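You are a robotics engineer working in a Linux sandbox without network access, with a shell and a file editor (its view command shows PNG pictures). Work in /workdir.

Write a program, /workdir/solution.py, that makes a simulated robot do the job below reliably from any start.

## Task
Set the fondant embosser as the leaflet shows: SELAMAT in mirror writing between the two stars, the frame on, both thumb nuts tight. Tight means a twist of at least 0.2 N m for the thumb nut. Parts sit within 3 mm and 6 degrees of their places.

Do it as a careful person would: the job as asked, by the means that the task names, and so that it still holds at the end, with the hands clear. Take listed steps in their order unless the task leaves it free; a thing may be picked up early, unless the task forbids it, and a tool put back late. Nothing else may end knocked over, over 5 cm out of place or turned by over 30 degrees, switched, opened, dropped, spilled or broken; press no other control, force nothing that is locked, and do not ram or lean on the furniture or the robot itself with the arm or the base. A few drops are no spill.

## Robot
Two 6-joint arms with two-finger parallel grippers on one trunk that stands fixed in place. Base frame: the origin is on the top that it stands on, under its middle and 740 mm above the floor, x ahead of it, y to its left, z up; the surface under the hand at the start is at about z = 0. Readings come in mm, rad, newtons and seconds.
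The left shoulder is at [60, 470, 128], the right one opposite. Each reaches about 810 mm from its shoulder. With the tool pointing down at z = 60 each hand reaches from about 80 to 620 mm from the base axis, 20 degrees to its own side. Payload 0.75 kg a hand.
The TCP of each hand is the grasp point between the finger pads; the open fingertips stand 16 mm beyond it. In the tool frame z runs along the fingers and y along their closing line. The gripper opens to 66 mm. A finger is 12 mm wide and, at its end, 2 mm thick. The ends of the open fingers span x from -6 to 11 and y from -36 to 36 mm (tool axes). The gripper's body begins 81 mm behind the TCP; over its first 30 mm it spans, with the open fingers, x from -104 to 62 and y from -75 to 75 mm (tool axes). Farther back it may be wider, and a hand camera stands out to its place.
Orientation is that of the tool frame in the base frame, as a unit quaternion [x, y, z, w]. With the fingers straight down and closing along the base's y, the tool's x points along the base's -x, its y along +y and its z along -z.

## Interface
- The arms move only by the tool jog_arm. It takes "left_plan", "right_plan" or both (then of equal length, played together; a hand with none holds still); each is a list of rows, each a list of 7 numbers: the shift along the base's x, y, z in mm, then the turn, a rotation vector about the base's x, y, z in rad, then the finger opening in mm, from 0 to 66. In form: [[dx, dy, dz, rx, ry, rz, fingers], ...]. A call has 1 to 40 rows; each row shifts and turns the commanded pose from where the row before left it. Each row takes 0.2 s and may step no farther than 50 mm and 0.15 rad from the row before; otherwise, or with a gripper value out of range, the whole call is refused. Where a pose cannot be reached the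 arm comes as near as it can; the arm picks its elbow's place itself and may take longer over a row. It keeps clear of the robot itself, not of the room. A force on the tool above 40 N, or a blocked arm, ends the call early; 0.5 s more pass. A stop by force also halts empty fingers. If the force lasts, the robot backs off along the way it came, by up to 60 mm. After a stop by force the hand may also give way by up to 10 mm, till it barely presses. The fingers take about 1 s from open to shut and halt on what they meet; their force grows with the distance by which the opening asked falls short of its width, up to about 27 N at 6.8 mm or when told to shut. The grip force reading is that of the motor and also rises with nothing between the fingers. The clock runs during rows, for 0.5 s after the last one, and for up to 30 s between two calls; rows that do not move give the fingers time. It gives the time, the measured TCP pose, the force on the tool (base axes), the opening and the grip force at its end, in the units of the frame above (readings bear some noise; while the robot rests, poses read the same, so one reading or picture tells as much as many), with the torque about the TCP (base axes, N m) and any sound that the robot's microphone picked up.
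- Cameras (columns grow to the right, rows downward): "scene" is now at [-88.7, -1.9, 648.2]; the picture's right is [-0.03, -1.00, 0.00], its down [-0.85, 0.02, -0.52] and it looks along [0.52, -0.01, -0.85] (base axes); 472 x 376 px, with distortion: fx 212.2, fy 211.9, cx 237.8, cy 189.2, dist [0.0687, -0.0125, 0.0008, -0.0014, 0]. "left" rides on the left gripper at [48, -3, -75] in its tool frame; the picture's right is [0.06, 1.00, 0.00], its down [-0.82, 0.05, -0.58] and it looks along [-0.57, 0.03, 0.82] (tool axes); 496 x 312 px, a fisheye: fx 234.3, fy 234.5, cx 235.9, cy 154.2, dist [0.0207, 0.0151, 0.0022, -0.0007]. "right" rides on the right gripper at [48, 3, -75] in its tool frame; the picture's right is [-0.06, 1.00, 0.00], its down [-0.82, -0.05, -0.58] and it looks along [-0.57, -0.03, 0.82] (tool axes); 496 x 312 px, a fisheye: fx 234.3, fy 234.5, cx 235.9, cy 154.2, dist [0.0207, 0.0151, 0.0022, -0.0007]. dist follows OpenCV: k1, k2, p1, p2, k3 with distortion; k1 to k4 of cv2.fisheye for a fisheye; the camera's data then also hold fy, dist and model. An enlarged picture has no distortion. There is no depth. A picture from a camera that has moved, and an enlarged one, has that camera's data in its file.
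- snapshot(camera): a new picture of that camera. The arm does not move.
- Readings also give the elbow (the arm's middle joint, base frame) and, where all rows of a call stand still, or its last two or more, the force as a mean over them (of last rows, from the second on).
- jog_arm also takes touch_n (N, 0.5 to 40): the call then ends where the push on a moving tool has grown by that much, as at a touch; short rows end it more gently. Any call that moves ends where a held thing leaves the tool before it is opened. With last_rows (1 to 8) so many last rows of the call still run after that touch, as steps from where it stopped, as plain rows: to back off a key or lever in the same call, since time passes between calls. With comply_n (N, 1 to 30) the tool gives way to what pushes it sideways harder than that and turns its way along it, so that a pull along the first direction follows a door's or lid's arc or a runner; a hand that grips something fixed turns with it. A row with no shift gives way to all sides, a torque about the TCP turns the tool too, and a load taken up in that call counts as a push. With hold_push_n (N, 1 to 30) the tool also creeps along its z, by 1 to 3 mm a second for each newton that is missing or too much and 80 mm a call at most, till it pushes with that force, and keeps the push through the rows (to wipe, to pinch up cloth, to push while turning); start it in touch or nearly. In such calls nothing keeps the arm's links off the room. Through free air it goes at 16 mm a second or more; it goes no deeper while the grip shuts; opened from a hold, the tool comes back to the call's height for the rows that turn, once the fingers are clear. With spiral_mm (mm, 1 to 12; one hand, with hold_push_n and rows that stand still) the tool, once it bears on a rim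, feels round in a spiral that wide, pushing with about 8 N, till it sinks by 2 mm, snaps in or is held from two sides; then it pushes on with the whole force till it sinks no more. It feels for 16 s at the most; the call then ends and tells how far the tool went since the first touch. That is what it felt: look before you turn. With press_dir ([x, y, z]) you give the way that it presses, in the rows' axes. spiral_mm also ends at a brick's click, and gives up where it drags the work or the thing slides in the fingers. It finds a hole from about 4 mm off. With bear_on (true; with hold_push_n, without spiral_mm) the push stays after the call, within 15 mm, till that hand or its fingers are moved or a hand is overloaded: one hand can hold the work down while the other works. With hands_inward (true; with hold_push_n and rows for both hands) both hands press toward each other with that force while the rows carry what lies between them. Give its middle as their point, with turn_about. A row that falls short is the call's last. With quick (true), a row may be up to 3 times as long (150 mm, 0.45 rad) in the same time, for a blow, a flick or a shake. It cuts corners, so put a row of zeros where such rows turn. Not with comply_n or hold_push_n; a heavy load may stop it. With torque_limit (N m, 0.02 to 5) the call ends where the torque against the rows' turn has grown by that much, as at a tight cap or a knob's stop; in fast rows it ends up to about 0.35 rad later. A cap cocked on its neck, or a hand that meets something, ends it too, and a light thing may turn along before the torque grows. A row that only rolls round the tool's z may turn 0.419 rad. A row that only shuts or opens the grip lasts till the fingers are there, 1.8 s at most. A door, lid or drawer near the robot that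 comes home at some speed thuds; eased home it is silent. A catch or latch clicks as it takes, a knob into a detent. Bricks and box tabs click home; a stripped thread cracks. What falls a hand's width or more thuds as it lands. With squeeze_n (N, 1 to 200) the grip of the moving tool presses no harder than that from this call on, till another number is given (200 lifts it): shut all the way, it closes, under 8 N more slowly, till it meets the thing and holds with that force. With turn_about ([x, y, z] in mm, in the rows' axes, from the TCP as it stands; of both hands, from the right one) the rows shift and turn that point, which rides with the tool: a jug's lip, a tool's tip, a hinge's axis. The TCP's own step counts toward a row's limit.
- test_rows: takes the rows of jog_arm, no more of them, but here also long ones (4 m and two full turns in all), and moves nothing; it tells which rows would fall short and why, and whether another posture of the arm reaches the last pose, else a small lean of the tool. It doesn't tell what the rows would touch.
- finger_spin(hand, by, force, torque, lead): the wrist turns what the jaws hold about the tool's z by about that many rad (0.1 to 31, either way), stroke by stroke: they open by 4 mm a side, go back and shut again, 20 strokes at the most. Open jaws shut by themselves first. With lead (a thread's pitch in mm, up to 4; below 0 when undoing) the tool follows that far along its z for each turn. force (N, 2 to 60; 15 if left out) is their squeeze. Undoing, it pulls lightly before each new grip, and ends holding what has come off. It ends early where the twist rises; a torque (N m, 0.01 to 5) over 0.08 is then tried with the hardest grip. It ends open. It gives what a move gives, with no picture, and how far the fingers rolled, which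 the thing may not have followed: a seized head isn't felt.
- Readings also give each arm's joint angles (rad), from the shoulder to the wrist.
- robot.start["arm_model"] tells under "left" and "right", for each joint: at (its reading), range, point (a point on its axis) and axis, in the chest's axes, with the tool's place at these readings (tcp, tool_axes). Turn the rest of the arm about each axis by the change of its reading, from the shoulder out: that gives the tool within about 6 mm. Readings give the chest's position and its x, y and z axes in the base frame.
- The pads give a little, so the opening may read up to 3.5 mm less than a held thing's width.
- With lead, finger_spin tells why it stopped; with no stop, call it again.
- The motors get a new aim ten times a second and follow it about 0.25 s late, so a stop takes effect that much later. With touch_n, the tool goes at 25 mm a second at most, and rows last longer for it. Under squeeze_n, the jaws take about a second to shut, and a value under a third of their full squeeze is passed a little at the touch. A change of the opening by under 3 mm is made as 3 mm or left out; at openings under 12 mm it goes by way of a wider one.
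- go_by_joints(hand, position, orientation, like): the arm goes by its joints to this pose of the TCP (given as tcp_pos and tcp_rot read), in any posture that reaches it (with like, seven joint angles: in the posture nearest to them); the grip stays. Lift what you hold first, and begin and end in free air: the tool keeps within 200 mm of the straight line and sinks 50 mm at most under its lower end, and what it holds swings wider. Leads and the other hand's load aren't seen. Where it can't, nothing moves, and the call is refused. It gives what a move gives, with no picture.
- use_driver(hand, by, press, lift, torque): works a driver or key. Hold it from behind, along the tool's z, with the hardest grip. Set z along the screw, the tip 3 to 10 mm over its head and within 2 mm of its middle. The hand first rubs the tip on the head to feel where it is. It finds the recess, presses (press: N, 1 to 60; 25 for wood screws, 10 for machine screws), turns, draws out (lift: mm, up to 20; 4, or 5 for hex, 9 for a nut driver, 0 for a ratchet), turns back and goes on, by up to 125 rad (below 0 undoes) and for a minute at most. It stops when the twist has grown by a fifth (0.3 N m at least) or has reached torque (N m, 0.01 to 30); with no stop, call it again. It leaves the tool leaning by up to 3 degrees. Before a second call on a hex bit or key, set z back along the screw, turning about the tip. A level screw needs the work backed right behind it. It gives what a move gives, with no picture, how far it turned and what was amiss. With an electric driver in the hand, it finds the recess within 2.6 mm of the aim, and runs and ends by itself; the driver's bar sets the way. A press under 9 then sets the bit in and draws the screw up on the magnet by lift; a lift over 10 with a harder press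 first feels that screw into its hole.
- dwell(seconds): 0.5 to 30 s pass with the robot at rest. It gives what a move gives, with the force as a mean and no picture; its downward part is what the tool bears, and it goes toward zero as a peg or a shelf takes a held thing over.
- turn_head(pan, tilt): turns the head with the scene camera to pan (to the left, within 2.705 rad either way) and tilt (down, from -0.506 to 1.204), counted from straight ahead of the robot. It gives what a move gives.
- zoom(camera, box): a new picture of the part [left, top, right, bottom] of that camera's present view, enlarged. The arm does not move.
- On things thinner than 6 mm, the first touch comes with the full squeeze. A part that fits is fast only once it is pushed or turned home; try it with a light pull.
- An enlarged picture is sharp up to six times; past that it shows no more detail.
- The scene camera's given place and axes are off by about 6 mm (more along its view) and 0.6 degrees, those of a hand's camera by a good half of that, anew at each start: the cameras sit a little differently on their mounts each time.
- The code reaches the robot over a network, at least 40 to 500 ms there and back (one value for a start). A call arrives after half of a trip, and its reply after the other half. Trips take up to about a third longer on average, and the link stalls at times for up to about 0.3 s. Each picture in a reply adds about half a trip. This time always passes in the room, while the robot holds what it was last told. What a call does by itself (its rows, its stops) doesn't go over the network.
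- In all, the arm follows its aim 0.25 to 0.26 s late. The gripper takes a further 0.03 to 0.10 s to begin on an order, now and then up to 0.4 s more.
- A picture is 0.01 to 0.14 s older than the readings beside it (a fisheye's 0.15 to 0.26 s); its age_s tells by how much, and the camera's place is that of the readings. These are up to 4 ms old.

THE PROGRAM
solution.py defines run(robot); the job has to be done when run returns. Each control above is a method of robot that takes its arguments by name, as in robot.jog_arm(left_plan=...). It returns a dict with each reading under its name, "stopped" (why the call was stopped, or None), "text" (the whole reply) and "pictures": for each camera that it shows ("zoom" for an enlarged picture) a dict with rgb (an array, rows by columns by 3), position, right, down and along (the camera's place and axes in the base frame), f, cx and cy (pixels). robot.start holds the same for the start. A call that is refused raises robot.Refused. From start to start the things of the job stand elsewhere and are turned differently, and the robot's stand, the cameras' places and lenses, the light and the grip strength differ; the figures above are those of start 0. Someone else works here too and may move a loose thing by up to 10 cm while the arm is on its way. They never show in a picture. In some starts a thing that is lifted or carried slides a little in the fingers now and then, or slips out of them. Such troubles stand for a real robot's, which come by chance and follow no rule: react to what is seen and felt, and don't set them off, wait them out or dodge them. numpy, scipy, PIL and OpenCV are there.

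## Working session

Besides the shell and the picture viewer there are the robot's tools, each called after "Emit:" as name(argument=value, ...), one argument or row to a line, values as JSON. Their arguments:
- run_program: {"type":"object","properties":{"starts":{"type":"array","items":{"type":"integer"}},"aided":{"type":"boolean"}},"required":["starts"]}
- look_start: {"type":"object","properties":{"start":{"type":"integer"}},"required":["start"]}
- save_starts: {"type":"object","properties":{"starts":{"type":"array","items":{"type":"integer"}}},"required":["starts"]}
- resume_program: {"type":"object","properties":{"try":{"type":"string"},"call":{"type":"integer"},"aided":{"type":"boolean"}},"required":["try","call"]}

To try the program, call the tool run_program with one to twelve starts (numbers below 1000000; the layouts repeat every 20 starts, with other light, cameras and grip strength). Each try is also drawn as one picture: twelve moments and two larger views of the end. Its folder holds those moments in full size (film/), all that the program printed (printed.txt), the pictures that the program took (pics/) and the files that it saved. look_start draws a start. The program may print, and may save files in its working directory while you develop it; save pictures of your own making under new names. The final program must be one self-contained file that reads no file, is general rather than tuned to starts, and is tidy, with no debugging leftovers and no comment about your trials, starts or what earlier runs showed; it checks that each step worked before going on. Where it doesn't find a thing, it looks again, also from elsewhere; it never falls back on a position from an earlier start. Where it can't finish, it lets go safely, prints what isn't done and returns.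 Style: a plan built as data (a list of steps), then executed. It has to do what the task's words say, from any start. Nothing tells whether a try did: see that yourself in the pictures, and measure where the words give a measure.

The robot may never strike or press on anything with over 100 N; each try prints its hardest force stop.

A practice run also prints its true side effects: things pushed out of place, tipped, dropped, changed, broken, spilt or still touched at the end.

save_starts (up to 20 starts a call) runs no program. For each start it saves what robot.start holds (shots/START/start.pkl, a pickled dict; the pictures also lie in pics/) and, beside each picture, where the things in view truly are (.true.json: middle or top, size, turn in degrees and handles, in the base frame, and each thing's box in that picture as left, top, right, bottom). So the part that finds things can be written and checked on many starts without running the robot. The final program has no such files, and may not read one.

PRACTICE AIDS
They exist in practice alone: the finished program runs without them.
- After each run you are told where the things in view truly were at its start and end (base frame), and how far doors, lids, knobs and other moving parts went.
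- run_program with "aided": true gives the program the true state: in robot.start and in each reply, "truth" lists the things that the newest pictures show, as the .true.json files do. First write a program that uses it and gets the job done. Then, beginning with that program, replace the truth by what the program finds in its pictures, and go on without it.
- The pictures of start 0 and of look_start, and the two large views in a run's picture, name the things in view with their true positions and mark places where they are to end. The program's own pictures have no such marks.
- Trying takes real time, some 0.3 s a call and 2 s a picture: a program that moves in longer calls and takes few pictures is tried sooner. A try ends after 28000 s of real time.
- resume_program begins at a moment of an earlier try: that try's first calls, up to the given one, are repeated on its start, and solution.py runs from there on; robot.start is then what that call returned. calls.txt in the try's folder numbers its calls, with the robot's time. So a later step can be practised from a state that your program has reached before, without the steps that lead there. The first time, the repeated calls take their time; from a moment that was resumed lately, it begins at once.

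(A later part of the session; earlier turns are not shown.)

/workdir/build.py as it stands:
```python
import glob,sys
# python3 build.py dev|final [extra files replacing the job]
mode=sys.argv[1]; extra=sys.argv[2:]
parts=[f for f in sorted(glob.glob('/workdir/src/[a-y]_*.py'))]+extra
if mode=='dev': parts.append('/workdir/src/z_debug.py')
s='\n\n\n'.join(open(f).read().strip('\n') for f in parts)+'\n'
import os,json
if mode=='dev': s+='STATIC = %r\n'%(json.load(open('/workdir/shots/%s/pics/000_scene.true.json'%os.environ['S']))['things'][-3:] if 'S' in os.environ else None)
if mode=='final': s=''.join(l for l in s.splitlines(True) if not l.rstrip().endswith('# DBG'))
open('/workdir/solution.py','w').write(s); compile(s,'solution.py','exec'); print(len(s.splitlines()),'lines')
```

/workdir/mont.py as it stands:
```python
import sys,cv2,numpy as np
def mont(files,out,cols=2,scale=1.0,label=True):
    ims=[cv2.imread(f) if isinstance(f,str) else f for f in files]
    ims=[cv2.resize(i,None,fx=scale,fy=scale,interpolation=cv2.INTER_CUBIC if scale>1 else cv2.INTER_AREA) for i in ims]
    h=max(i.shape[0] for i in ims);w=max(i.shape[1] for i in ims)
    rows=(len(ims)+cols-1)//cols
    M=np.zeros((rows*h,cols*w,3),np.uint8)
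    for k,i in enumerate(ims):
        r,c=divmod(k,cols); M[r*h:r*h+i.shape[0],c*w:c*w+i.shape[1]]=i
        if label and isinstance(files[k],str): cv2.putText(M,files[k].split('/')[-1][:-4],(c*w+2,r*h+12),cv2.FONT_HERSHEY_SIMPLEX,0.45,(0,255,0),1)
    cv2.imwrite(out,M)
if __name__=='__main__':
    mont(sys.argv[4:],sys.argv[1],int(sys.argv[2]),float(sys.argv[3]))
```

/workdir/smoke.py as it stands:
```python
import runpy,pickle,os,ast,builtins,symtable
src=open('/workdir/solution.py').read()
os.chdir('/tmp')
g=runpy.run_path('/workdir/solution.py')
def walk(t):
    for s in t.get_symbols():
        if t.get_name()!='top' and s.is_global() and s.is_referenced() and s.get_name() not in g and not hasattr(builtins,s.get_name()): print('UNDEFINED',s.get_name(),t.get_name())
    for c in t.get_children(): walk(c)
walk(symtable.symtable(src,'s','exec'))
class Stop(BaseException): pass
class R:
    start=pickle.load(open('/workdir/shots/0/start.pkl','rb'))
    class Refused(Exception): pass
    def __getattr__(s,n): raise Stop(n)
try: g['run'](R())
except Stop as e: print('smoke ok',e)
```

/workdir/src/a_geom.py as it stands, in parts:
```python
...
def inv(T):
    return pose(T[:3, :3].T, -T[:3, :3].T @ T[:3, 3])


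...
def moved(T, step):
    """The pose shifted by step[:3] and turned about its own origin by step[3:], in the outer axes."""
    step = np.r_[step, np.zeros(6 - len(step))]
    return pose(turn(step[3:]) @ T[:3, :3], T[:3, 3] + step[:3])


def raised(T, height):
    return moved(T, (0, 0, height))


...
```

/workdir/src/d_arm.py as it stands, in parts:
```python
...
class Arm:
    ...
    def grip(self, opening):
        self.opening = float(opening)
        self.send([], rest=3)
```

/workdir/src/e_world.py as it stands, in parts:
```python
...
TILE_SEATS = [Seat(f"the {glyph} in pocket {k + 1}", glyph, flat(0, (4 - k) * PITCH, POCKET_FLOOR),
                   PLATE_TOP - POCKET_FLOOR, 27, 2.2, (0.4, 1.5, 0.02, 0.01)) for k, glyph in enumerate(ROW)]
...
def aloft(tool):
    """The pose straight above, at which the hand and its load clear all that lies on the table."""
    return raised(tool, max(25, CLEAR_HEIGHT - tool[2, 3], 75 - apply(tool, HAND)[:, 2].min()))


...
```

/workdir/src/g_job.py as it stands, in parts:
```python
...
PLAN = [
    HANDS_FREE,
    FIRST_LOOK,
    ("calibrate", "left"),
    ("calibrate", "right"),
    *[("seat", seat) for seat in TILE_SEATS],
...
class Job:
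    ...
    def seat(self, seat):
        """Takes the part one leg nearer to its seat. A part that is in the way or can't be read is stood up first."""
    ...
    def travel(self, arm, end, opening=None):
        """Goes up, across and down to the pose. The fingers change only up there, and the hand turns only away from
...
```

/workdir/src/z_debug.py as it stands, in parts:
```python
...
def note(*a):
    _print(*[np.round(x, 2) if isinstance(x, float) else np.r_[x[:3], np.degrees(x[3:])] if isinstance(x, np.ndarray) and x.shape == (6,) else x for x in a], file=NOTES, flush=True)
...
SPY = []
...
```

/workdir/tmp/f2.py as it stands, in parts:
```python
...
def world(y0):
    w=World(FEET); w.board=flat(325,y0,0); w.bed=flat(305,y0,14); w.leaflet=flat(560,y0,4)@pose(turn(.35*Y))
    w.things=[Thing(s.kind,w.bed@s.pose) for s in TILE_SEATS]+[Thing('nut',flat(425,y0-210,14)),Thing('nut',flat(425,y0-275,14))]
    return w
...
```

Emit:
run_program(
  starts=[2012,2013,2014,2015,2016,2017,2018,2019,2020,2021,2022,2023],
)

```text
start 2012: the program ran to its end; ended at 1235 s after 605 calls; force stops 0; side effects: none; picture: runs/049_start2012/film.png
truly, at the start (base frame, mm): star tile middle [209.0, 120.0, 26.0], turned 118.0 degrees; letter t tile middle [265.0, -260.0, 26.0], turned -142.0 degrees; letter a tile middle [284.0, 162.0, 26.0], turned 166.0 degrees; letter m tile middle [316.0, -231.0, 26.0], turned -26.0 degrees; letter a tile middle [191.0, 28.0, 26.0], turned -34.0 degrees; letter l tile middle [207.0, -363.0, 26.0], turned -28.0 degrees; letter e tile middle [329.0, 321.0, 26.0], turned -13.0 degrees; letter s tile middle [278.0, 335.0, 26.0], turned -24.0 degrees; star tile middle [396.0, -408.0, 26.0], turned 86.0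 degrees; clamp frame middle [425.0, -35.0, 28.0], turned -90.0 degrees; thumb nut middle [425.0, -245.0, 24.0], turned 180.0 degrees; thumb nut middle [425.0, -310.0, 24.0], turned 180.0 degrees; embosser bed middle [305.0, -35.0, 34.0], turned -90.0 degrees; embosser work board middle [325.0, -35.0, 12.0], turned -90.0 degrees; fondant embosser leaflet middle [603.0, -37.0, 133.0], turned -92.0 degrees
truly, at the end (base frame, mm): star tile middle [303.0, 64.0, 38.0], turned 90.0 degrees; letter t tile middle [303.0, 39.0, 38.0], turned -90.0 degrees; letter a tile middle [304.0, -36.0, 38.0], turned -90.0 degrees; letter m tile middle [304.0, -11.0, 38.0], turned -90.0 degrees; letter a tile middle [304.0, 14.0, 38.0], turned -90.0 degrees; letter l tile middle [304.0, -60.0, 38.0], turned -90.0 degrees; letter e tile middle [303.0, -84.0, 38.0], turned -90.0 degrees; letter s tile middle [303.0, -109.0, 38.0], turned -90.0 degrees; star tile middle [304.0, -133.0, 38.0], turned 91.0 degrees; clamp frame middle [304.0, -34.0, 35.0], turned -90.0 degrees; thumb nut middle [303.0, 103.0, 49.0], turned -23.0 degrees; thumb nut middle [304.0, -173.0, 49.0], turned 158.0 degrees
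The embosser is set.

start 2013: the program ran to its end; ended at 1500 s after 768 calls; force stops 0; side effects: none; picture: runs/049_start2013/film.png
truly, at the start (base frame, mm): star tile middle [225.0, 73.0, 26.0], turned -3.0 degrees; letter t tile middle [269.0, -397.0, 26.0], turned 133.0 degrees; letter a tile middle [395.0, 161.0, 26.0], turned 150.0 degrees; letter m tile middle [371.0, -206.0, 26.0], turned 171.0 degrees; letter a tile middle [234.0, 5.0, 26.0], turned 89.0 degrees; letter l tile middle [202.0, -136.0, 26.0], turned -26.0 degrees; letter e tile middle [397.0, 322.0, 26.0], turned 154.0 degrees; letter s tile middle [325.0, 296.0, 26.0], turned -141.0 degrees; star tile middle [374.0, -338.0, 26.0], turned -120.0 degrees; clamp frame middle [425.0, -35.0, 28.0], turned -90.0 degrees; thumb nut middle [425.0, -245.0, 24.0], turned 180.0 degrees; thumb nut middle [440.0, -298.0, 24.0], turned 88.0 degrees; embosser bed middle [305.0, -35.0, 34.0], turned -90.0 degrees; embosser work board middle [325.0, -35.0, 12.0], turned -90.0 degrees; fondant embosser leaflet middle [636.0, -61.0, 133.0], turned -98.0 degrees
truly, at the end (base frame, mm): star tile middle [304.0, 64.0, 38.0], turned -90.0 degrees; letter t tile middle [305.0, 38.0, 38.0], turned -90.0 degrees; letter a tile middle [304.0, -34.0, 38.0], turned -90.0 degrees; letter m tile middle [304.0, -11.0, 38.0], turned -90.0 degrees; letter a tile middle [304.0, 14.0, 38.0], turned -90.0 degrees; letter l tile middle [304.0, -59.0, 38.0], turned -90.0 degrees; letter e tile middle [304.0, -83.0, 38.0], turned -90.0 degrees; letter s tile middle [305.0, -108.0, 38.0], turned -90.0 degrees; star tile middle [304.0, -133.0, 38.0], turned -90.0 degrees; clamp frame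 middle [304.0, -35.0, 35.0], turned -90.0 degrees; thumb nut middle [305.0, 103.0, 49.0], turned -29.0 degrees; thumb nut middle [304.0, -173.0, 49.0], turned 66.0 degrees; embosser bed middle [304.0, -35.0, 34.0], turned -90.0 degrees
The embosser is set.

start 2014: the program ran to its end; ended at 1822 s after 970 calls; force stops 0; side effects: none; picture: runs/049_start2014/film.png
truly, at the start (base frame, mm): star tile middle [159.0, 84.0, 19.0], turned -130.0 degrees; letter t tile middle [241.0, -396.0, 26.0], turned 16.0 degrees; letter a tile middle [345.0, 175.0, 26.0], turned -87.0 degrees; letter m tile middle [304.0, -249.0, 26.0], turned 167.0 degrees; letter a tile middle [204.0, 195.0, 26.0], turned -154.0 degrees; letter l tile middle [202.0, -321.0, 26.0], turned 42.0 degrees; letter e tile middle [444.0, 228.0, 26.0], turned 74.0 degrees; letter s tile middle [314.0, 293.0, 26.0], turned -146.0 degrees; star tile middle [287.0, -406.0, 26.0], turned -9.0 degrees; clamp frame middle [425.0, -35.0, 28.0], turned -90.0 degrees; thumb nut middle [425.0, -245.0, 24.0], turned 180.0 degrees; thumb nut middle [425.0, -310.0, 24.0], turned 180.0 degrees; embosser bed middle [305.0, -35.0, 34.0], turned -90.0 degrees; embosser work board middle [325.0, -35.0, 12.0], turned -90.0 degrees; fondant embosser leaflet middle [614.0, -136.0, 133.0], turned -93.0 degrees
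truly, at the end (base frame, mm): star tile middle [304.0, 63.0, 38.0], turned 90.0 degrees; letter t tile middle [304.0, 38.0, 38.0], turned -90.0 degrees; letter a tile middle [305.0, 14.0, 38.0], turned -90.0 degrees; letter m tile middle [304.0, -11.0, 38.0], turned -90.0 degrees; letter a tile middle [305.0, -34.0, 38.0], turned -90.0 degrees; letter l tile middle [304.0, -60.0, 38.0], turned -90.0 degrees; letter e tile middle [305.0, -83.0, 38.0], turned -90.0 degrees; letter s tile middle [305.0, -108.0, 38.0], turned -90.0 degrees; star tile middle [305.0, -133.0, 38.0], turned 90.0 degrees; clamp frame middle [305.0, -35.0, 35.0], turned -90.0 degrees; thumb nut middle [305.0, 103.0, 49.0], turned -20.0 degrees; thumb nut middle [305.0, -173.0, 49.0], turned 165.0 degrees
tighten the right thumb nut: the nut is not tight on the frame
The embosser is set.

start 2015: the program ran to its end; ended at 1887 s after 997 calls; force stops 0; side effects: none; picture: runs/049_start2015/film.png
truly, at the start (base frame, mm): star tile middle [256.0, 297.0, 26.0], turned -1.0 degrees; letter t tile middle [231.0, -336.0, 26.0], turned 11.0 degrees; letter a tile middle [414.0, 157.0, 26.0], turned -81.0 degrees; letter m tile middle [345.0, -245.0, 26.0], turned -93.0 degrees; letter a tile middle [160.0, 211.0, 19.0], turned 89.0 degrees; letter l tile middle [197.0, -184.0, 26.0], turned -162.0 degrees; letter e tile middle [311.0, 298.0, 26.0], turned -101.0 degrees; letter s tile middle [321.0, 214.0, 26.0], turned 8.0 degrees; star tile middle [391.0, -405.0, 26.0], turned 62.0 degrees; clamp frame middle [425.0, -35.0, 28.0], turned -90.0 degrees; thumb nut middle [425.0, -245.0, 24.0], turned 180.0 degrees; thumb nut middle [425.0, -310.0, 24.0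], turned 180.0 degrees; embosser bed middle [305.0, -35.0, 34.0], turned -90.0 degrees; embosser work board middle [325.0, -35.0, 12.0], turned -90.0 degrees; fondant embosser leaflet middle [596.0, -4.0, 133.0], turned -90.0 degrees
truly, at the end (base frame, mm): star tile middle [305.0, 62.0, 38.0], turned 90.0 degrees; letter t tile middle [304.0, 38.0, 38.0], turned -90.0 degrees; letter a tile middle [304.0, 14.0, 38.0], turned -91.0 degrees; letter m tile middle [304.0, -11.0, 38.0], turned -91.0 degrees; letter a tile middle [304.0, -35.0, 38.0], turned -91.0 degrees; letter l tile middle [304.0, -59.0, 38.0], turned -91.0 degrees; letter e tile middle [303.0, -84.0, 38.0], turned -91.0 degrees; letter s tile middle [303.0, -108.0, 38.0], turned -91.0 degrees; star tile middle [303.0, -134.0, 38.0], turned 89.0 degrees; clamp frame middle [303.0, -36.0, 35.0], turned -90.0 degrees; thumb nut middle [305.0, 103.0, 49.0], turned -30.0 degrees; thumb nut middle [303.0, -173.0, 49.0], turned 148.0 degrees
tighten the left thumb nut: the nut is not tight on the frame
The embosser is set.

start 2016: the program ran to its end; ended at 1546 s after 836 calls; force stops 0; side effects: none; picture: runs/049_start2016/film.png
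truly, at the start (base frame, mm): star tile middle [179.0, 129.0, 26.0], turned -62.0 degrees; letter t tile middle [210.0, -155.0, 26.0], turned -21.0 degrees; letter a tile middle [462.0, 115.0, 26.0], turned -96.0 degrees; letter m tile middle [345.0, -295.0, 26.0], turned -93.0 degrees; letter a tile middle [202.0, -211.0, 26.0], turned 86.0 degrees; letter l tile middle [193.0, -343.0, 26.0], turned 139.0 degrees; letter e tile middle [457.0, 202.0, 26.0], turned 123.0 degrees; letter s tile middle [349.0, 152.0, 26.0], turned -87.0 degrees; star tile middle [304.0, -458.0, 26.0], turned -72.0 degrees; clamp frame middle [425.0, -85.0, 28.0], turned -90.0 degrees; thumb nut middle [425.0, -295.0, 24.0], turned 180.0 degrees; thumb nut middle [425.0, -360.0, 24.0], turned 180.0 degrees; embosser bed middle [305.0, -85.0, 34.0], turned -90.0 degrees; embosser work board middle [325.0, -85.0, 12.0], turned -90.0 degrees; fondant embosser leaflet middle [596.0, -69.0, 133.0], turned -91.0 degrees
truly, at the end (base frame, mm): star tile middle [302.0, 14.0, 38.0], turned -90.0 degrees; letter t tile middle [303.0, -12.0, 38.0], turned -90.0 degrees; letter a tile middle [304.0, -85.0, 38.0], turned -90.0 degrees; letter m tile middle [303.0, -60.0, 38.0], turned -90.0 degrees; letter a tile middle [303.0, -36.0, 38.0], turned -90.0 degrees; letter l tile middle [303.0, -109.0, 38.0], turned -89.0 degrees; letter e tile middle [304.0, -134.0, 38.0], turned -89.0 degrees; letter s tile middle [304.0, -159.0, 38.0], turned -90.0 degrees; star tile middle [304.0, -183.0, 38.0], turned -90.0 degrees; clamp frame middle [303.0, -85.0, 35.0], turned -90.0 degrees; thumb nut middle [303.0, 53.0, 49.0], turned -20.0 degrees; thumb nut middle [304.0, -223.0, 49.0], turned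 134.0 degrees; embosser bed middle [304.0, -85.0, 34.0], turned -90.0 degrees; embosser work board middle [325.0, -85.0, 12.0], turned -90.0 degrees
seat the M in pocket 4: the part is not where it was
The embosser is set.

start 2017: the program ran to its end; ended at 1476 s after 705 calls; force stops 0; side effects: none; picture: runs/049_start2017/film.png
truly, at the start (base frame, mm): star tile middle [177.0, 102.0, 26.0], turned 175.0 degrees; letter t tile middle [219.0, -22.0, 26.0], turned 82.0 degrees; letter a tile middle [301.0, 231.0, 26.0], turned 94.0 degrees; letter m tile middle [330.0, -176.0, 26.0], turned 179.0 degrees; letter a tile middle [234.0, 126.0, 26.0], turned -20.0 degrees; letter l tile middle [201.0, -161.0, 26.0], turned 38.0 degrees; letter e tile middle [506.0, 298.0, 10.0], turned 135.0 degrees; letter s tile middle [399.0, 374.0, 26.0], turned 55.0 degrees; star tile middle [442.0, -357.0, 26.0], turned 81.0 degrees; clamp frame middle [425.0, 15.0, 28.0], turned -90.0 degrees; thumb nut middle [429.0, -176.0, 24.0], turned -136.0 degrees; thumb nut middle [425.0, -241.0, 24.0], turned 60.0 degrees; embosser bed middle [305.0, 15.0, 34.0], turned -90.0 degrees; embosser work board middle [325.0, 15.0, 12.0], turned -90.0 degrees; fondant embosser leaflet middle [602.0, 54.0, 133.0], turned -94.0 degrees
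truly, at the end (base frame, mm): star tile middle [305.0, 113.0, 38.0], turned 90.0 degrees; letter t tile middle [305.0, 89.0, 38.0], turned -89.0 degrees; letter a tile middle [305.0, 15.0, 38.0], turned -90.0 degrees; letter m tile middle [305.0, 40.0, 38.0], turned -90.0 degrees; letter a tile middle [305.0, 64.0, 38.0], turned -90.0 degrees; letter l tile middle [305.0, -9.0, 38.0], turned -90.0 degrees; letter e tile middle [305.0, -34.0, 38.0], turned -90.0 degrees; letter s tile middle [305.0, -59.0, 38.0], turned 90.0 degrees; star tile middle [305.0, -83.0, 38.0], turned 90.0 degrees; clamp frame middle [305.0, 15.0, 35.0], turned -90.0 degrees; thumb nut middle [305.0, 153.0, 49.0], turned -6.0 degrees; thumb nut middle [305.0, -123.0, 49.0], turned 34.0 degrees
seat the * in pocket 1: the part is not where it was
The embosser is set.

start 2018: the program ran to its end; ended at 1539 s after 736 calls; force stops 0; side effects: none; picture: runs/049_start2018/film.png
truly, at the start (base frame, mm): star tile middle [177.0, 167.0, 26.0], turned 26.0 degrees; letter t tile middle [229.0, -64.0, 26.0], turned -169.0 degrees; letter a tile middle [379.0, 147.0, 26.0], turned -104.0 degrees; letter m tile middle [285.0, -248.0, 26.0], turned 92.0 degrees; letter a tile middle [197.0, 66.0, 26.0], turned -93.0 degrees; letter l tile middle [156.0, -134.0, 18.0], turned -101.0 degrees; letter e tile middle [397.0, 294.0, 26.0], turned -87.0 degrees; letter s tile middle [311.0, 295.0, 26.0], turned 156.0 degrees; star tile middle [291.0, -363.0, 26.0], turned -51.0 degrees; clamp frame middle [425.0, -35.0, 28.0], turned -90.0 degrees; thumb nut middle [425.0, -245.0, 24.0], turned -180.0 degrees; thumb nut middle [425.0, -310.0, 24.0], turned -180.0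 degrees; embosser bed middle [305.0, -35.0, 34.0], turned -90.0 degrees; embosser work board middle [325.0, -35.0, 12.0], turned -90.0 degrees; fondant embosser leaflet middle [612.0, -64.0, 133.0], turned -90.0 degrees
truly, at the end (base frame, mm): star tile middle [305.0, 63.0, 38.0], turned 90.0 degrees; letter t tile middle [305.0, 38.0, 38.0], turned -89.0 degrees; letter a tile middle [305.0, -36.0, 38.0], turned -90.0 degrees; letter m tile middle [305.0, -11.0, 38.0], turned -90.0 degrees; letter a tile middle [305.0, 14.0, 38.0], turned -91.0 degrees; letter l tile middle [305.0, -60.0, 38.0], turned -90.0 degrees; letter e tile middle [305.0, -85.0, 38.0], turned -90.0 degrees; letter s tile middle [305.0, -109.0, 38.0], turned 90.0 degrees; star tile middle [305.0, -134.0, 38.0], turned -90.0 degrees; clamp frame middle [305.0, -36.0, 35.0], turned -90.0 degrees; thumb nut middle [305.0, 103.0, 49.0], turned -21.0 degrees; thumb nut middle [305.0, -173.0, 49.0], turned 159.0 degrees; embosser bed middle [305.0, -35.0, 34.0], turned -90.0 degrees
The embosser is set.

start 2019: the program ran to its end; ended at 1235 s after 675 calls; force stops 0; side effects: none; picture: runs/049_start2019/film.png
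truly, at the start (base frame, mm): star tile middle [232.0, -70.0, 26.0], turned 53.0 degrees; letter t tile middle [229.0, -340.0, 26.0], turned -115.0 degrees; letter a tile middle [472.0, 181.0, 26.0], turned -177.0 degrees; letter m tile middle [345.0, -245.0, 26.0], turned -93.0 degrees; letter a tile middle [228.0, 223.0, 26.0], turned -123.0 degrees; letter l tile middle [258.0, -286.0, 26.0], turned 113.0 degrees; letter e tile middle [386.0, 297.0, 26.0], turned -65.0 degrees; letter s tile middle [275.0, 306.0, 26.0], turned 161.0 degrees; star tile middle [323.0, -388.0, 26.0], turned -25.0 degrees; clamp frame middle [425.0, -35.0, 28.0], turned -90.0 degrees; thumb nut middle [425.0, -245.0, 24.0], turned 180.0 degrees; thumb nut middle [444.0, -307.0, 24.0], turned 168.0 degrees; embosser bed middle [305.0, -35.0, 34.0], turned -90.0 degrees; embosser work board middle [325.0, -35.0, 12.0], turned -90.0 degrees; fondant embosser leaflet middle [631.0, -22.0, 133.0], turned -90.0 degrees
truly, at the end (base frame, mm): star tile middle [305.0, 63.0, 38.0], turned 90.0 degrees; letter t tile middle [305.0, 38.0, 38.0], turned -90.0 degrees; letter a tile middle [305.0, -35.0, 38.0], turned -90.0 degrees; letter m tile middle [305.0, -10.0, 38.0], turned -90.0 degrees; letter a tile middle [305.0, 14.0, 38.0], turned -90.0 degrees; letter l tile middle [305.0, -60.0, 38.0], turned -90.0 degrees; letter e tile middle [305.0, -84.0, 38.0], turned -90.0 degrees; letter s tile middle [305.0, -109.0, 38.0], turned 90.0 degrees; star tile middle [304.0, -134.0, 38.0], turned -90.0 degrees; clamp frame middle [305.0, -35.0, 35.0], turned -90.0 degrees; thumb nut middle [305.0, 103.0, 49.0], turned 68.0 degrees; thumb nut middle [305.0, -173.0, 49.0], turned -153.0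 degrees
The embosser is set.

start 2020: the program ran to its end; ended at 1638 s after 701 calls; force stops 0; side effects: none; picture: runs/049_start2020/film.png
truly, at the start (base frame, mm): star tile middle [230.0, 268.0, 26.0], turned 48.0 degrees; letter t tile middle [239.0, -301.0, 26.0], turned 96.0 degrees; letter a tile middle [428.0, 157.0, 26.0], turned -172.0 degrees; letter m tile middle [352.0, -236.0, 26.0], turned -39.0 degrees; letter a tile middle [191.0, 4.0, 26.0], turned 34.0 degrees; letter l tile middle [188.0, -104.0, 26.0], turned 164.0 degrees; letter e tile middle [389.0, 216.0, 26.0], turned -17.0 degrees; letter s tile middle [366.0, 272.0, 26.0], turned 110.0 degrees; star tile middle [368.0, -285.0, 26.0], turned -92.0 degrees; clamp frame middle [425.0, -35.0, 28.0], turned -90.0 degrees; thumb nut middle [425.0, -245.0, 24.0], turned 180.0 degrees; thumb nut middle [425.0, -310.0, 24.0], turned 180.0 degrees; embosser bed middle [305.0, -35.0, 34.0], turned -90.0 degrees; embosser work board middle [325.0, -35.0, 12.0], turned -90.0 degrees; fondant embosser leaflet middle [642.0, -19.0, 133.0], turned -89.0 degrees
truly, at the end (base frame, mm): star tile middle [305.0, 63.0, 38.0], turned 90.0 degrees; letter t tile middle [304.0, 38.0, 38.0], turned -90.0 degrees; letter a tile middle [304.0, -35.0, 38.0], turned -91.0 degrees; letter m tile middle [304.0, -11.0, 38.0], turned -91.0 degrees; letter a tile middle [304.0, 13.0, 38.0], turned -90.0 degrees; letter l tile middle [305.0, -60.0, 38.0], turned -90.0 degrees; letter e tile middle [304.0, -85.0, 38.0], turned -91.0 degrees; letter s tile middle [304.0, -109.0, 38.0], turned 90.0 degrees; star tile middle [304.0, -134.0, 38.0], turned -90.0 degrees; clamp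 frame middle [304.0, -36.0, 35.0], turned -90.0 degrees; thumb nut middle [305.0, 103.0, 49.0], turned 52.0 degrees; thumb nut middle [304.0, -173.0, 49.0], turned -114.0 degrees
The embosser is set.

start 2021: the program ran to its end; ended at 1563 s after 817 calls; force stops 0; side effects: none; picture: runs/049_start2021/film.png
truly, at the start (base frame, mm): star tile middle [178.0, 211.0, 26.0], turned -96.0 degrees; letter t tile middle [176.0, -262.0, 26.0], turned -118.0 degrees; letter a tile middle [334.0, 158.0, 26.0], turned -106.0 degrees; letter m tile middle [304.0, -245.0, 26.0], turned -121.0 degrees; letter a tile middle [233.0, 325.0, 26.0], turned -60.0 degrees; letter l tile middle [228.0, -113.0, 26.0], turned 15.0 degrees; letter e tile middle [372.0, 317.0, 26.0], turned 139.0 degrees; letter s tile middle [422.0, 186.0, 26.0], turned -11.0 degrees; star tile middle [329.0, -350.0, 26.0], turned 13.0 degrees; clamp frame middle [425.0, -35.0, 28.0], turned -90.0 degrees; thumb nut middle [425.0, -245.0, 24.0], turned 180.0 degrees; thumb nut middle [425.0, -310.0, 24.0], turned 180.0 degrees; embosser bed middle [305.0, -35.0, 34.0], turned -90.0 degrees; embosser work board middle [325.0, -35.0, 12.0], turned -90.0 degrees; fondant embosser leaflet middle [615.0, 90.0, 133.0], turned -91.0 degrees
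truly, at the end (base frame, mm): star tile middle [304.0, 63.0, 38.0], turned -90.0 degrees; letter t tile middle [304.0, 38.0, 38.0], turned -90.0 degrees; letter a tile middle [304.0, 13.0, 38.0], turned -90.0 degrees; letter m tile middle [303.0, -12.0, 38.0], turned -90.0 degrees; letter a tile middle [303.0, -35.0, 38.0], turned -91.0 degrees; letter l tile middle [304.0, -60.0, 38.0], turned -90.0 degrees; letter e tile middle [303.0, -85.0, 38.0], turned -90.0 degrees; letter s tile middle [303.0, -109.0, 38.0], turned -90.0 degrees; star tile middle [303.0, -134.0, 38.0], turned 90.0 degrees; clamp frame middle [303.0, -37.0, 35.0], turned -90.0 degrees; thumb nut middle [305.0, 102.0, 49.0], turned 66.0 degrees; thumb nut middle [303.0, -174.0, 49.0], turned -107.0 degrees
seat the * in pocket 1: the part is not where it was
seat the frame: the right arm stopped: stopped in row 6 (right hand): the held thing left the tool; the commanded pose is now the measured one
seat the frame: the right arm stopped: stopped in row 6 (right hand): the held thing left the tool; the commanded pose is now the measured one
The embosser is set.

start 2022: the program ran to its end; ended at 1446 s after 709 calls; force stops 0; side effects: none; picture: runs/049_start2022/film.png
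truly, at the start (base frame, mm): star tile middle [207.0, 235.0, 26.0], turned -110.0 degrees; letter t tile middle [203.0, -130.0, 26.0], turned -67.0 degrees; letter a tile middle [345.0, 225.0, 26.0], turned -87.0 degrees; letter m tile middle [345.0, -195.0, 26.0], turned -93.0 degrees; letter a tile middle [177.0, 8.0, 26.0], turned -79.0 degrees; letter l tile middle [213.0, -279.0, 26.0], turned 128.0 degrees; letter e tile middle [401.0, 367.0, 26.0], turned 108.0 degrees; letter s tile middle [281.0, 374.0, 26.0], turned -116.0 degrees; star tile middle [449.0, -349.0, 26.0], turned 142.0 degrees; clamp frame middle [425.0, 15.0, 28.0], turned -90.0 degrees; thumb nut middle [425.0, -195.0, 24.0], turned 180.0 degrees; thumb nut middle [428.0, -240.0, 24.0], turned 3.0 degrees; embosser bed middle [305.0, 15.0, 34.0], turned -90.0 degrees; embosser work board middle [325.0, 15.0, 12.0], turned -90.0 degrees; fondant embosser leaflet middle [605.0, 60.0, 133.0], turned -87.0 degrees
truly, at the end (base frame, mm): star tile middle [304.0, 114.0, 38.0], turned -90.0 degrees; letter t tile middle [304.0, 89.0, 38.0], turned -90.0 degrees; letter a tile middle [304.0, 16.0, 38.0], turned -90.0 degrees; letter m tile middle [304.0, 40.0, 38.0], turned -90.0 degrees; letter a tile middle [304.0, 65.0, 38.0], turned -90.0 degrees; letter l tile middle [305.0, -9.0, 38.0], turned -90.0 degrees; letter e tile middle [304.0, -34.0, 38.0], turned -90.0 degrees; letter s tile middle [305.0, -58.0, 38.0], turned -90.0 degrees; star tile middle [305.0, -83.0, 38.0], turned 90.0 degrees; clamp frame middle [304.0, 16.0, 35.0], turned -90.0 degrees; thumb nut middle [304.0, 153.0, 49.0], turned -10.0 degrees; thumb nut middle [305.0, -123.0, 49.0], turned 39.0 degrees
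seat the T in pocket 2: the part is not where it was
free_hands both hands: the right arm stopped: stopped in row 1 (right hand): the held thing left the tool; the commanded pose is now the measured one
The embosser is set.

start 2023: the program ran to its end; ended at 1500 s after 672 calls; force stops 0; side effects: none; picture: runs/049_start2023/film.png
truly, at the start (base frame, mm): star tile middle [230.0, 279.0, 26.0], turned -94.0 degrees; letter t tile middle [162.0, -291.0, 20.0], turned -117.0 degrees; letter a tile middle [372.0, -38.0, 26.0], turned 179.0 degrees; letter m tile middle [312.0, -243.0, 26.0], turned 110.0 degrees; letter a tile middle [182.0, 22.0, 26.0], turned -135.0 degrees; letter l tile middle [273.0, -362.0, 26.0], turned -111.0 degrees; letter e tile middle [347.0, 187.0, 26.0], turned -77.0 degrees; letter s tile middle [501.0, 231.0, 10.0], turned -5.0 degrees; star tile middle [353.0, -339.0, 26.0], turned -31.0 degrees; clamp frame middle [425.0, -35.0, 28.0], turned -90.0 degrees; thumb nut middle [435.0, -223.0, 24.0], turned -10.0 degrees; thumb nut middle [425.0, -310.0, 24.0], turned 180.0 degrees; embosser bed middle [305.0, -35.0, 34.0], turned -90.0 degrees; embosser work board middle [325.0, -35.0, 12.0], turned -90.0 degrees; fondant embosser leaflet middle [626.0, -64.0, 133.0], turned -80.0 degrees
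truly, at the end (base frame, mm): star tile middle [306.0, 63.0, 38.0], turned -90.0 degrees; letter t tile middle [305.0, 39.0, 38.0], turned -90.0 degrees; letter a tile middle [305.0, 14.0, 38.0], turned -90.0 degrees; letter m tile middle [306.0, -10.0, 38.0], turned -90.0 degrees; letter a tile middle [306.0, -35.0, 38.0], turned -90.0 degrees; letter l tile middle [306.0, -59.0, 38.0], turned -89.0 degrees; letter e tile middle [306.0, -84.0, 38.0], turned -90.0 degrees; letter s tile middle [305.0, -108.0, 38.0], turned 90.0 degrees; star tile middle [306.0, -133.0, 38.0], turned -90.0 degrees; clamp frame middle [305.0, -35.0, 35.0], turned -90.0 degrees; thumb nut middle [305.0, 103.0, 49.0], turned -121.0 degrees; thumb nut middle [305.0, -173.0, 49.0], turned -99.0 degrees; embosser bed middle [305.0, -35.0, 34.0], turned -90.0 degrees
The embosser is set.
```

```bash
cd /workdir && ls runs/049_start2022 runs/049_start2022/pics | head -20 && grep -n "held thing" runs/049_start2022/calls.txt runs/049_start2021/calls.txt | cut -c1-250; sed -n 1,5p runs/049_start2022/calls.txt | cut -c1-250; tail -40 runs/049_start2014/calls.txt | cut -c1-200
```

```text
runs/049_start2022:
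calls.txt
film
film.png
pics
printed.txt
solution.py

runs/049_start2022/pics:
000_left.json
000_left.png
000_right.json
000_right.png
000_scene.json
000_scene.png
005_scene.json
005_scene.png
006_zoom.json
006_zoom.png
007_zoom.json
1 2.3 s jog_arm
2 6.7 s jog_arm
3 8.2 s turn_head
4 8.5 s snapshot
5 9.0 s zoom
931 1782.9 s jog_arm
932 1784.8 s jog_arm
933 1786.7 s jog_arm
934 1788.6 s jog_arm
935 1790.5 s jog_arm
936 1792.4 s jog_arm
937 1794.3 s jog_arm
938 1796.2 s jog_arm
939 1798.1 s jog_arm
940 1800.0 s jog_arm
941 1801.9 s jog_arm
942 1803.8 s jog_arm
943 1805.3 s jog_arm
944 1806.9 s jog_arm
945 1809.2 s jog_arm
946 1809.4 s zoom
947 1809.8 s zoom
948 1815.3 s jog_arm
949 1815.5 s snapshot
950 1815.8 s zoom
951 1816.0 s zoom
952 1816.3 s zoom
953 1816.6 s zoom
954 1816.9 s zoom
955 1817.1 s zoom
956 1817.4 s zoom
957 1817.7 s zoom
958 1818.0 s zoom
959 1818.3 s zoom
960 1818.6 s zoom
961 1818.9 s zoom
962 1819.1 s zoom
963 1819.4 s zoom
964 1819.7 s zoom
965 1820.1 s zoom
966 1820.4 s zoom
967 1820.6 s zoom
968 1820.9 s zoom
969 1821.2 s zoom
970 1821.5 s zoom
```

View /workdir/runs/049_start2021/film.png

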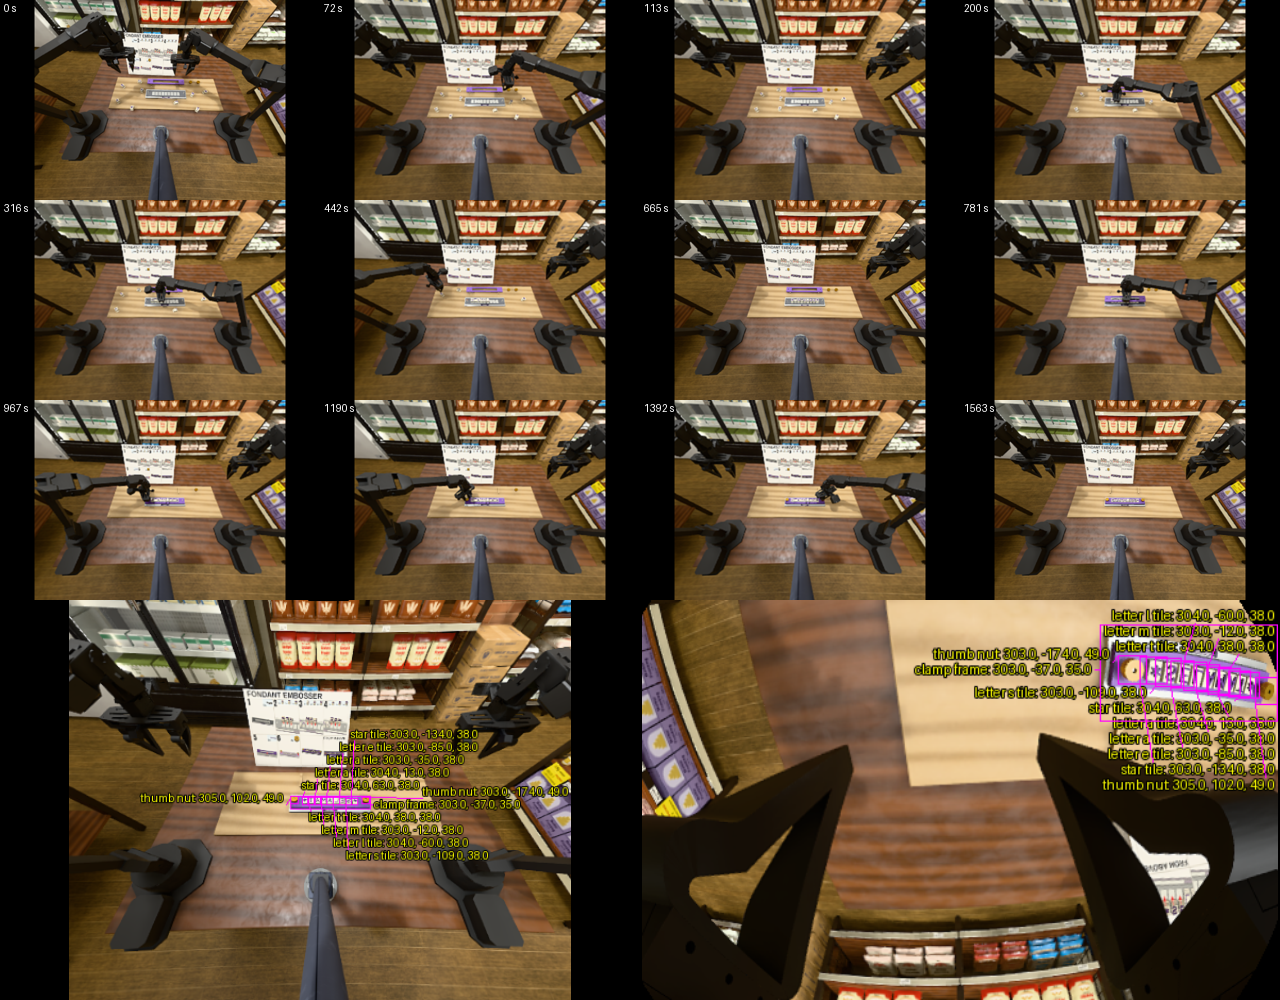

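```bash
cd /workdir && grep -n snapshot runs/049_start2022/calls.txt; sed -n 60,135p runs/049_start2022/calls.txt | tr '\n' ';'
```

```text
4:4 8.5 s snapshot
86:86 184.9 s snapshot
325:325 634.1 s snapshot
691:691 1437.1 s snapshot
60 125.6 s jog_arm;61 127.4 s jog_arm;62 129.3 s jog_arm;63 131.1 s jog_arm;64 133.2 s jog_arm;65 133.5 s zoom;66 135.6 s jog_arm;67 137.6 s jog_arm;68 137.9 s zoom;69 145.5 s jog_arm;70 151.1 s jog_arm;71 156.8 s jog_arm;72 157.2 s zoom;73 159.2 s jog_arm;74 159.6 s zoom;75 161.7 s jog_arm;76 163.7 s jog_arm;77 165.6 s jog_arm;78 167.4 s jog_arm;79 169.0 s jog_arm;80 170.9 s jog_arm;81 175.9 s jog_arm;82 176.3 s zoom;83 177.2 s jog_arm;84 178.9 s jog_arm;85 184.5 s jog_arm;86 184.9 s snapshot;87 185.4 s zoom;88 185.8 s zoom;89 186.3 s zoom;90 186.8 s zoom;91 187.4 s zoom;92 187.8 s zoom;93 188.3 s zoom;94 188.8 s zoom;95 189.3 s zoom;96 189.8 s zoom;97 190.3 s zoom;98 190.8 s zoom;99 191.3 s zoom;100 191.8 s zoom;101 192.3 s zoom;102 192.8 s zoom;103 193.3 s zoom;104 193.8 s zoom;105 206.8 s jog_arm;106 207.2 s zoom;107 209.4 s jog_arm;108 209.7 s zoom;109 211.8 s jog_arm;110 213.6 s jog_arm;111 215.5 s jog_arm;112 217.3 s jog_arm;113 219.1 s jog_arm;114 220.7 s jog_arm;115 222.6 s jog_arm;116 228.4 s jog_arm;117 228.8 s zoom;118 231.0 s jog_arm;119 231.3 s zoom;120 233.5 s jog_arm;121 235.3 s jog_arm;122 237.2 s jog_arm;123 239.0 s jog_arm;124 240.8 s jog_arm;125 242.7 s jog_arm;126 245.0 s jog_arm;127 245.3 s zoom;128 248.2 s jog_arm;129 250.2 s jog_arm;130 250.5 s zoom;131 252.9 s jog_arm;132 255.8 s jog_arm;133 256.1 s zoom;134 258.1 s jog_arm;135 258.4 s zoom;
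```

```bash
cd /workdir && P=runs/049_start2022/pics; python3 mont.py tmp/m.png 3 0.8 $P/072_zoom.png $P/074_zoom.png $P/082_zoom.png $P/106_zoom.png $P/108_zoom.png $P/117_zoom.png
```

```text
[ WARN:0@0.012] global loadsave.cpp:275 findDecoder imread_('runs/049_start2022/pics/074_zoom.png'): can't open/read file: check file path/integrity
[ WARN:0@0.019] global loadsave.cpp:275 findDecoder imread_('runs/049_start2022/pics/106_zoom.png'): can't open/read file: check file path/integrity
Traceback (most recent call last):
  File "/workdir/mont.py", line 13, in <module>
    mont(sys.argv[4:],sys.argv[1],int(sys.argv[2]),float(sys.argv[3]))
    ~~~~^^^^^^^^^^^^^^^^^^^^^^^^^^^^^^^^^^^^^^^^^^^^^^^^^^^^^^^^^^^^^^
  File "/workdir/mont.py", line 4, in mont
    ims=[cv2.resize(i,None,fx=scale,fy=scale,interpolation=cv2.INTER_CUBIC if scale>1 else cv2.INTER_AREA) for i in ims]
         ~~~~~~~~~~^^^^^^^^^^^^^^^^^^^^^^^^^^^^^^^^^^^^^^^^^^^^^^^^^^^^^^^^^^^^^^^^^^^^^^^^^^^^^^^^^^^^^^^
cv2.error: OpenCV(4.12.0) /io/opencv/modules/imgproc/src/resize.cpp:4208: error: (-215:Assertion failed) !ssize.empty() in function 'resize'
```

View /workdir/tmp/m.png

```text
The path /workdir/tmp/m.png does not exist. Please provide a valid path.
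```

```bash
cd /workdir && P=runs/049_start2022/pics; ls $P | grep png | sed -n 28,75p | tr '\n' ' '; python3 mont.py tmp/m.png 3 0.8 $P/073_zoom.png $P/075_zoom.png $P/083_zoom.png $P/107_zoom.png $P/109_zoom.png $P/118_zoom.png
```

```text
042_zoom.png 044_zoom.png 047_zoom.png 050_zoom.png 054_zoom.png 059_zoom.png 061_zoom.png 070_zoom.png 072_zoom.png 082_zoom.png 085_zoom.png 091_zoom.png 093_zoom.png 103_zoom.png 107_scene.png 108_zoom.png 109_zoom.png 110_zoom.png 111_zoom.png 112_zoom.png 113_zoom.png 114_zoom.png 115_zoom.png 116_zoom.png 117_zoom.png 118_zoom.png 119_zoom.png 120_zoom.png 121_zoom.png 122_zoom.png 123_zoom.png 124_zoom.png 125_zoom.png 128_zoom.png 130_zoom.png 140_zoom.png 143_zoom.png 152_zoom.png 155_zoom.png 158_zoom.png 161_zoom.png 171_zoom.png 173_zoom.png 182_zoom.png 185_zoom.png 190_zoom.png 192_zoom.png 200_zoom.png [ WARN:0@0.004] global loadsave.cpp:275 findDecoder imread_('runs/049_start2022/pics/073_zoom.png'): can't open/read file: check file path/integrity
[ WARN:0@0.004] global loadsave.cpp:275 findDecoder imread_('runs/049_start2022/pics/075_zoom.png'): can't open/read file: check file path/integrity
[ WARN:0@0.004] global loadsave.cpp:275 findDecoder imread_('runs/049_start2022/pics/083_zoom.png'): can't open/read file: check file path/integrity
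[ WARN:0@0.004] global loadsave.cpp:275 findDecoder imread_('runs/049_start2022/pics/107_zoom.png'): can't open/read file: check file path/integrity
Traceback (most recent call last):
  File "/workdir/mont.py", line 13, in <module>
    mont(sys.argv[4:],sys.argv[1],int(sys.argv[2]),float(sys.argv[3]))
    ~~~~^^^^^^^^^^^^^^^^^^^^^^^^^^^^^^^^^^^^^^^^^^^^^^^^^^^^^^^^^^^^^^
  File "/workdir/mont.py", line 4, in mont
    ims=[cv2.resize(i,None,fx=scale,fy=scale,interpolation=cv2.INTER_CUBIC if scale>1 else cv2.INTER_AREA) for i in ims]
         ~~~~~~~~~~^^^^^^^^^^^^^^^^^^^^^^^^^^^^^^^^^^^^^^^^^^^^^^^^^^^^^^^^^^^^^^^^^^^^^^^^^^^^^^^^^^^^^^^
cv2.error: OpenCV(4.12.0) /io/opencv/modules/imgproc/src/resize.cpp:4208: error: (-215:Assertion failed) !ssize.empty() in function 'resize'
```

```bash
cd /workdir && P=runs/049_start2022/pics; python3 mont.py tmp/m.png 3 0.8 $P/091_zoom.png $P/093_zoom.png $P/103_zoom.png $P/128_zoom.png $P/130_zoom.png $P/140_zoom.png
```

```text
(no output)
```

View /workdir/tmp/m.png

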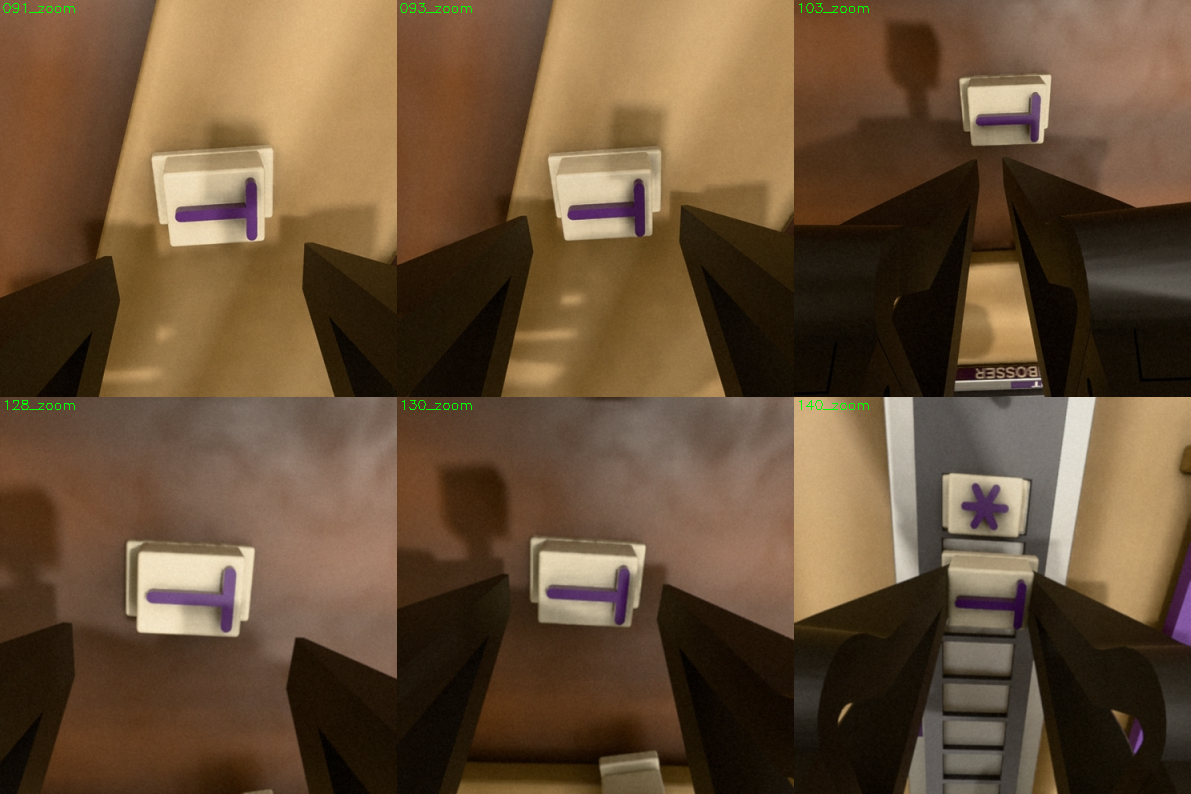

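```bash
cd /workdir && cat src/z_debug.py
cat > tmp/job_drop2.py <<'E'
_insert = Job.insert
DROPS, RNG, HOW_MANY = collections.Counter(), [], {}
del PLAN[PLAN.index(("survey", "the row of tiles")) + 1:]
def _drop_insert(self, arm, seat, place):
    global MAXCALLS
    MAXCALLS = 1500
    if not RNG:
        RNG.append(np.random.default_rng(int(1000 * abs(sum(self.robot.start["left_tcp_pos"]) + sum(self.robot.start["pictures"]["scene"]["position"])))))
        for k in RNG[0].choice(9, 4, replace=False): HOW_MANY[TILE_SEATS[k].name] = 1
    if DROPS[seat.name] < HOW_MANY.get(seat.name, 0):
        DROPS[seat.name] += 1
        low = raised(self.world.bed @ place, seat.rim + seat.hover) @ inv(self.grip)
        b, u = aloft(low), RNG[0].uniform(-0.3, 0.8)
        self.travel(arm, moved(b, (arm.tool - b)[:3, 3] * (1, 1, 0) * u) if u > 0 else moved(b, (low - b)[:3, 3] * u / -0.3))
        note("TESTDROP", seat.name, SPY[0].n, (arm.tool @ self.grip)[:3, 3])
        arm.grip(self.spare); arm.grip(0)
    return _insert(self, arm, seat, place)
Job.insert = _drop_insert
E
python3 build.py dev tmp/job_drop2.py && python3 smoke.py
```

```text
import pickle, time
np.set_printoptions(precision=2, suppress=True, linewidth=170)
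REC, NOTES = [], open("notes.txt", "w")
def note(*a):
    _print(*[np.round(x, 2) if isinstance(x, float) else np.r_[x[:3], np.degrees(x[3:])] if isinstance(x, np.ndarray) and x.shape == (6,) else x for x in a], file=NOTES, flush=True)
def record(*a):
    REC.append(copy.deepcopy(a))
def dump():
    pickle.dump(REC, open("rec.pkl", "wb"))
class Spy:
    def __init__(s, r): s.r = r; s.start = r.start; s.Refused = r.Refused; s.n = 0; s.pics = 0; s.truth = s.first_truth = r.start.get("truth"); s.time = 0
    def patch(s):
        s.start = dict(s.start); s.start["pictures"] = dict(s.start.get("pictures") or {})
        for c in ("left", "right", "scene"):
            if c not in s.start["pictures"]: s.start["pictures"][c] = s.snapshot(camera=c)["pictures"][c]
        if STATIC: s.first_truth = STATIC
    def __getattr__(s, name):
        def call(**kw):
            if s.n > MAXCALLS: raise TooLong()
            r = getattr(s.r, name)(**kw); s.n += 1; s.time = r.get("time", s.time)
            if r.get("pictures"): s.pics += 1
            if r.get("truth"): s.truth = r["truth"]
            if r.get("stopped"): note("STOPPED", s.n, name, r["stopped"])
            if name not in ("jog_arm", "zoom", "test_rows"): note("CALL", s.n, name, kw, r["text"][:600].split("time")[0])
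            record("call", s.n, name, kw, {k: v for k, v in r.items() if k != "pictures"})
            return r
        return call
_fit = View.fit
def _spied(self, shape, expected, cov, tries=4):
    f = _fit(self, shape, expected, cov, tries)
    name = next((k for k, v in SHAPES.items() if v is shape), "other")
    record("fit", SPY[0].n, name, self.camera, cv2.imencode(".png", self.covered)[1], expected, cov, tuple(f), self.blocks)
    return f
View.fit = _spied
SPY = []
MAXCALLS = 1400
class TooLong(Exception): pass
_run = run
def run(robot):
    SPY.append(Spy(robot)); t = time.process_time(); SPY[0].patch()
    try:
        _run(SPY[0])
    except TooLong:
        print("TOO LONG")
    finally:
        dump(); print("calls", SPY[0].n, "pictures", SPY[0].pics, "cpu", round(time.process_time() - t))
_print, _said = print, set()
def print(*a):
    line = " ".join(map(str, a))[:150]
    if line not in _said: _print(line)
    _said.add(line)

def tilt_of(T):
    return float(np.arccos(np.clip(T[2, 2], -1, 1)))
2025 lines
calls 0 pictures 0 cpu 0
smoke ok jog_arm
```

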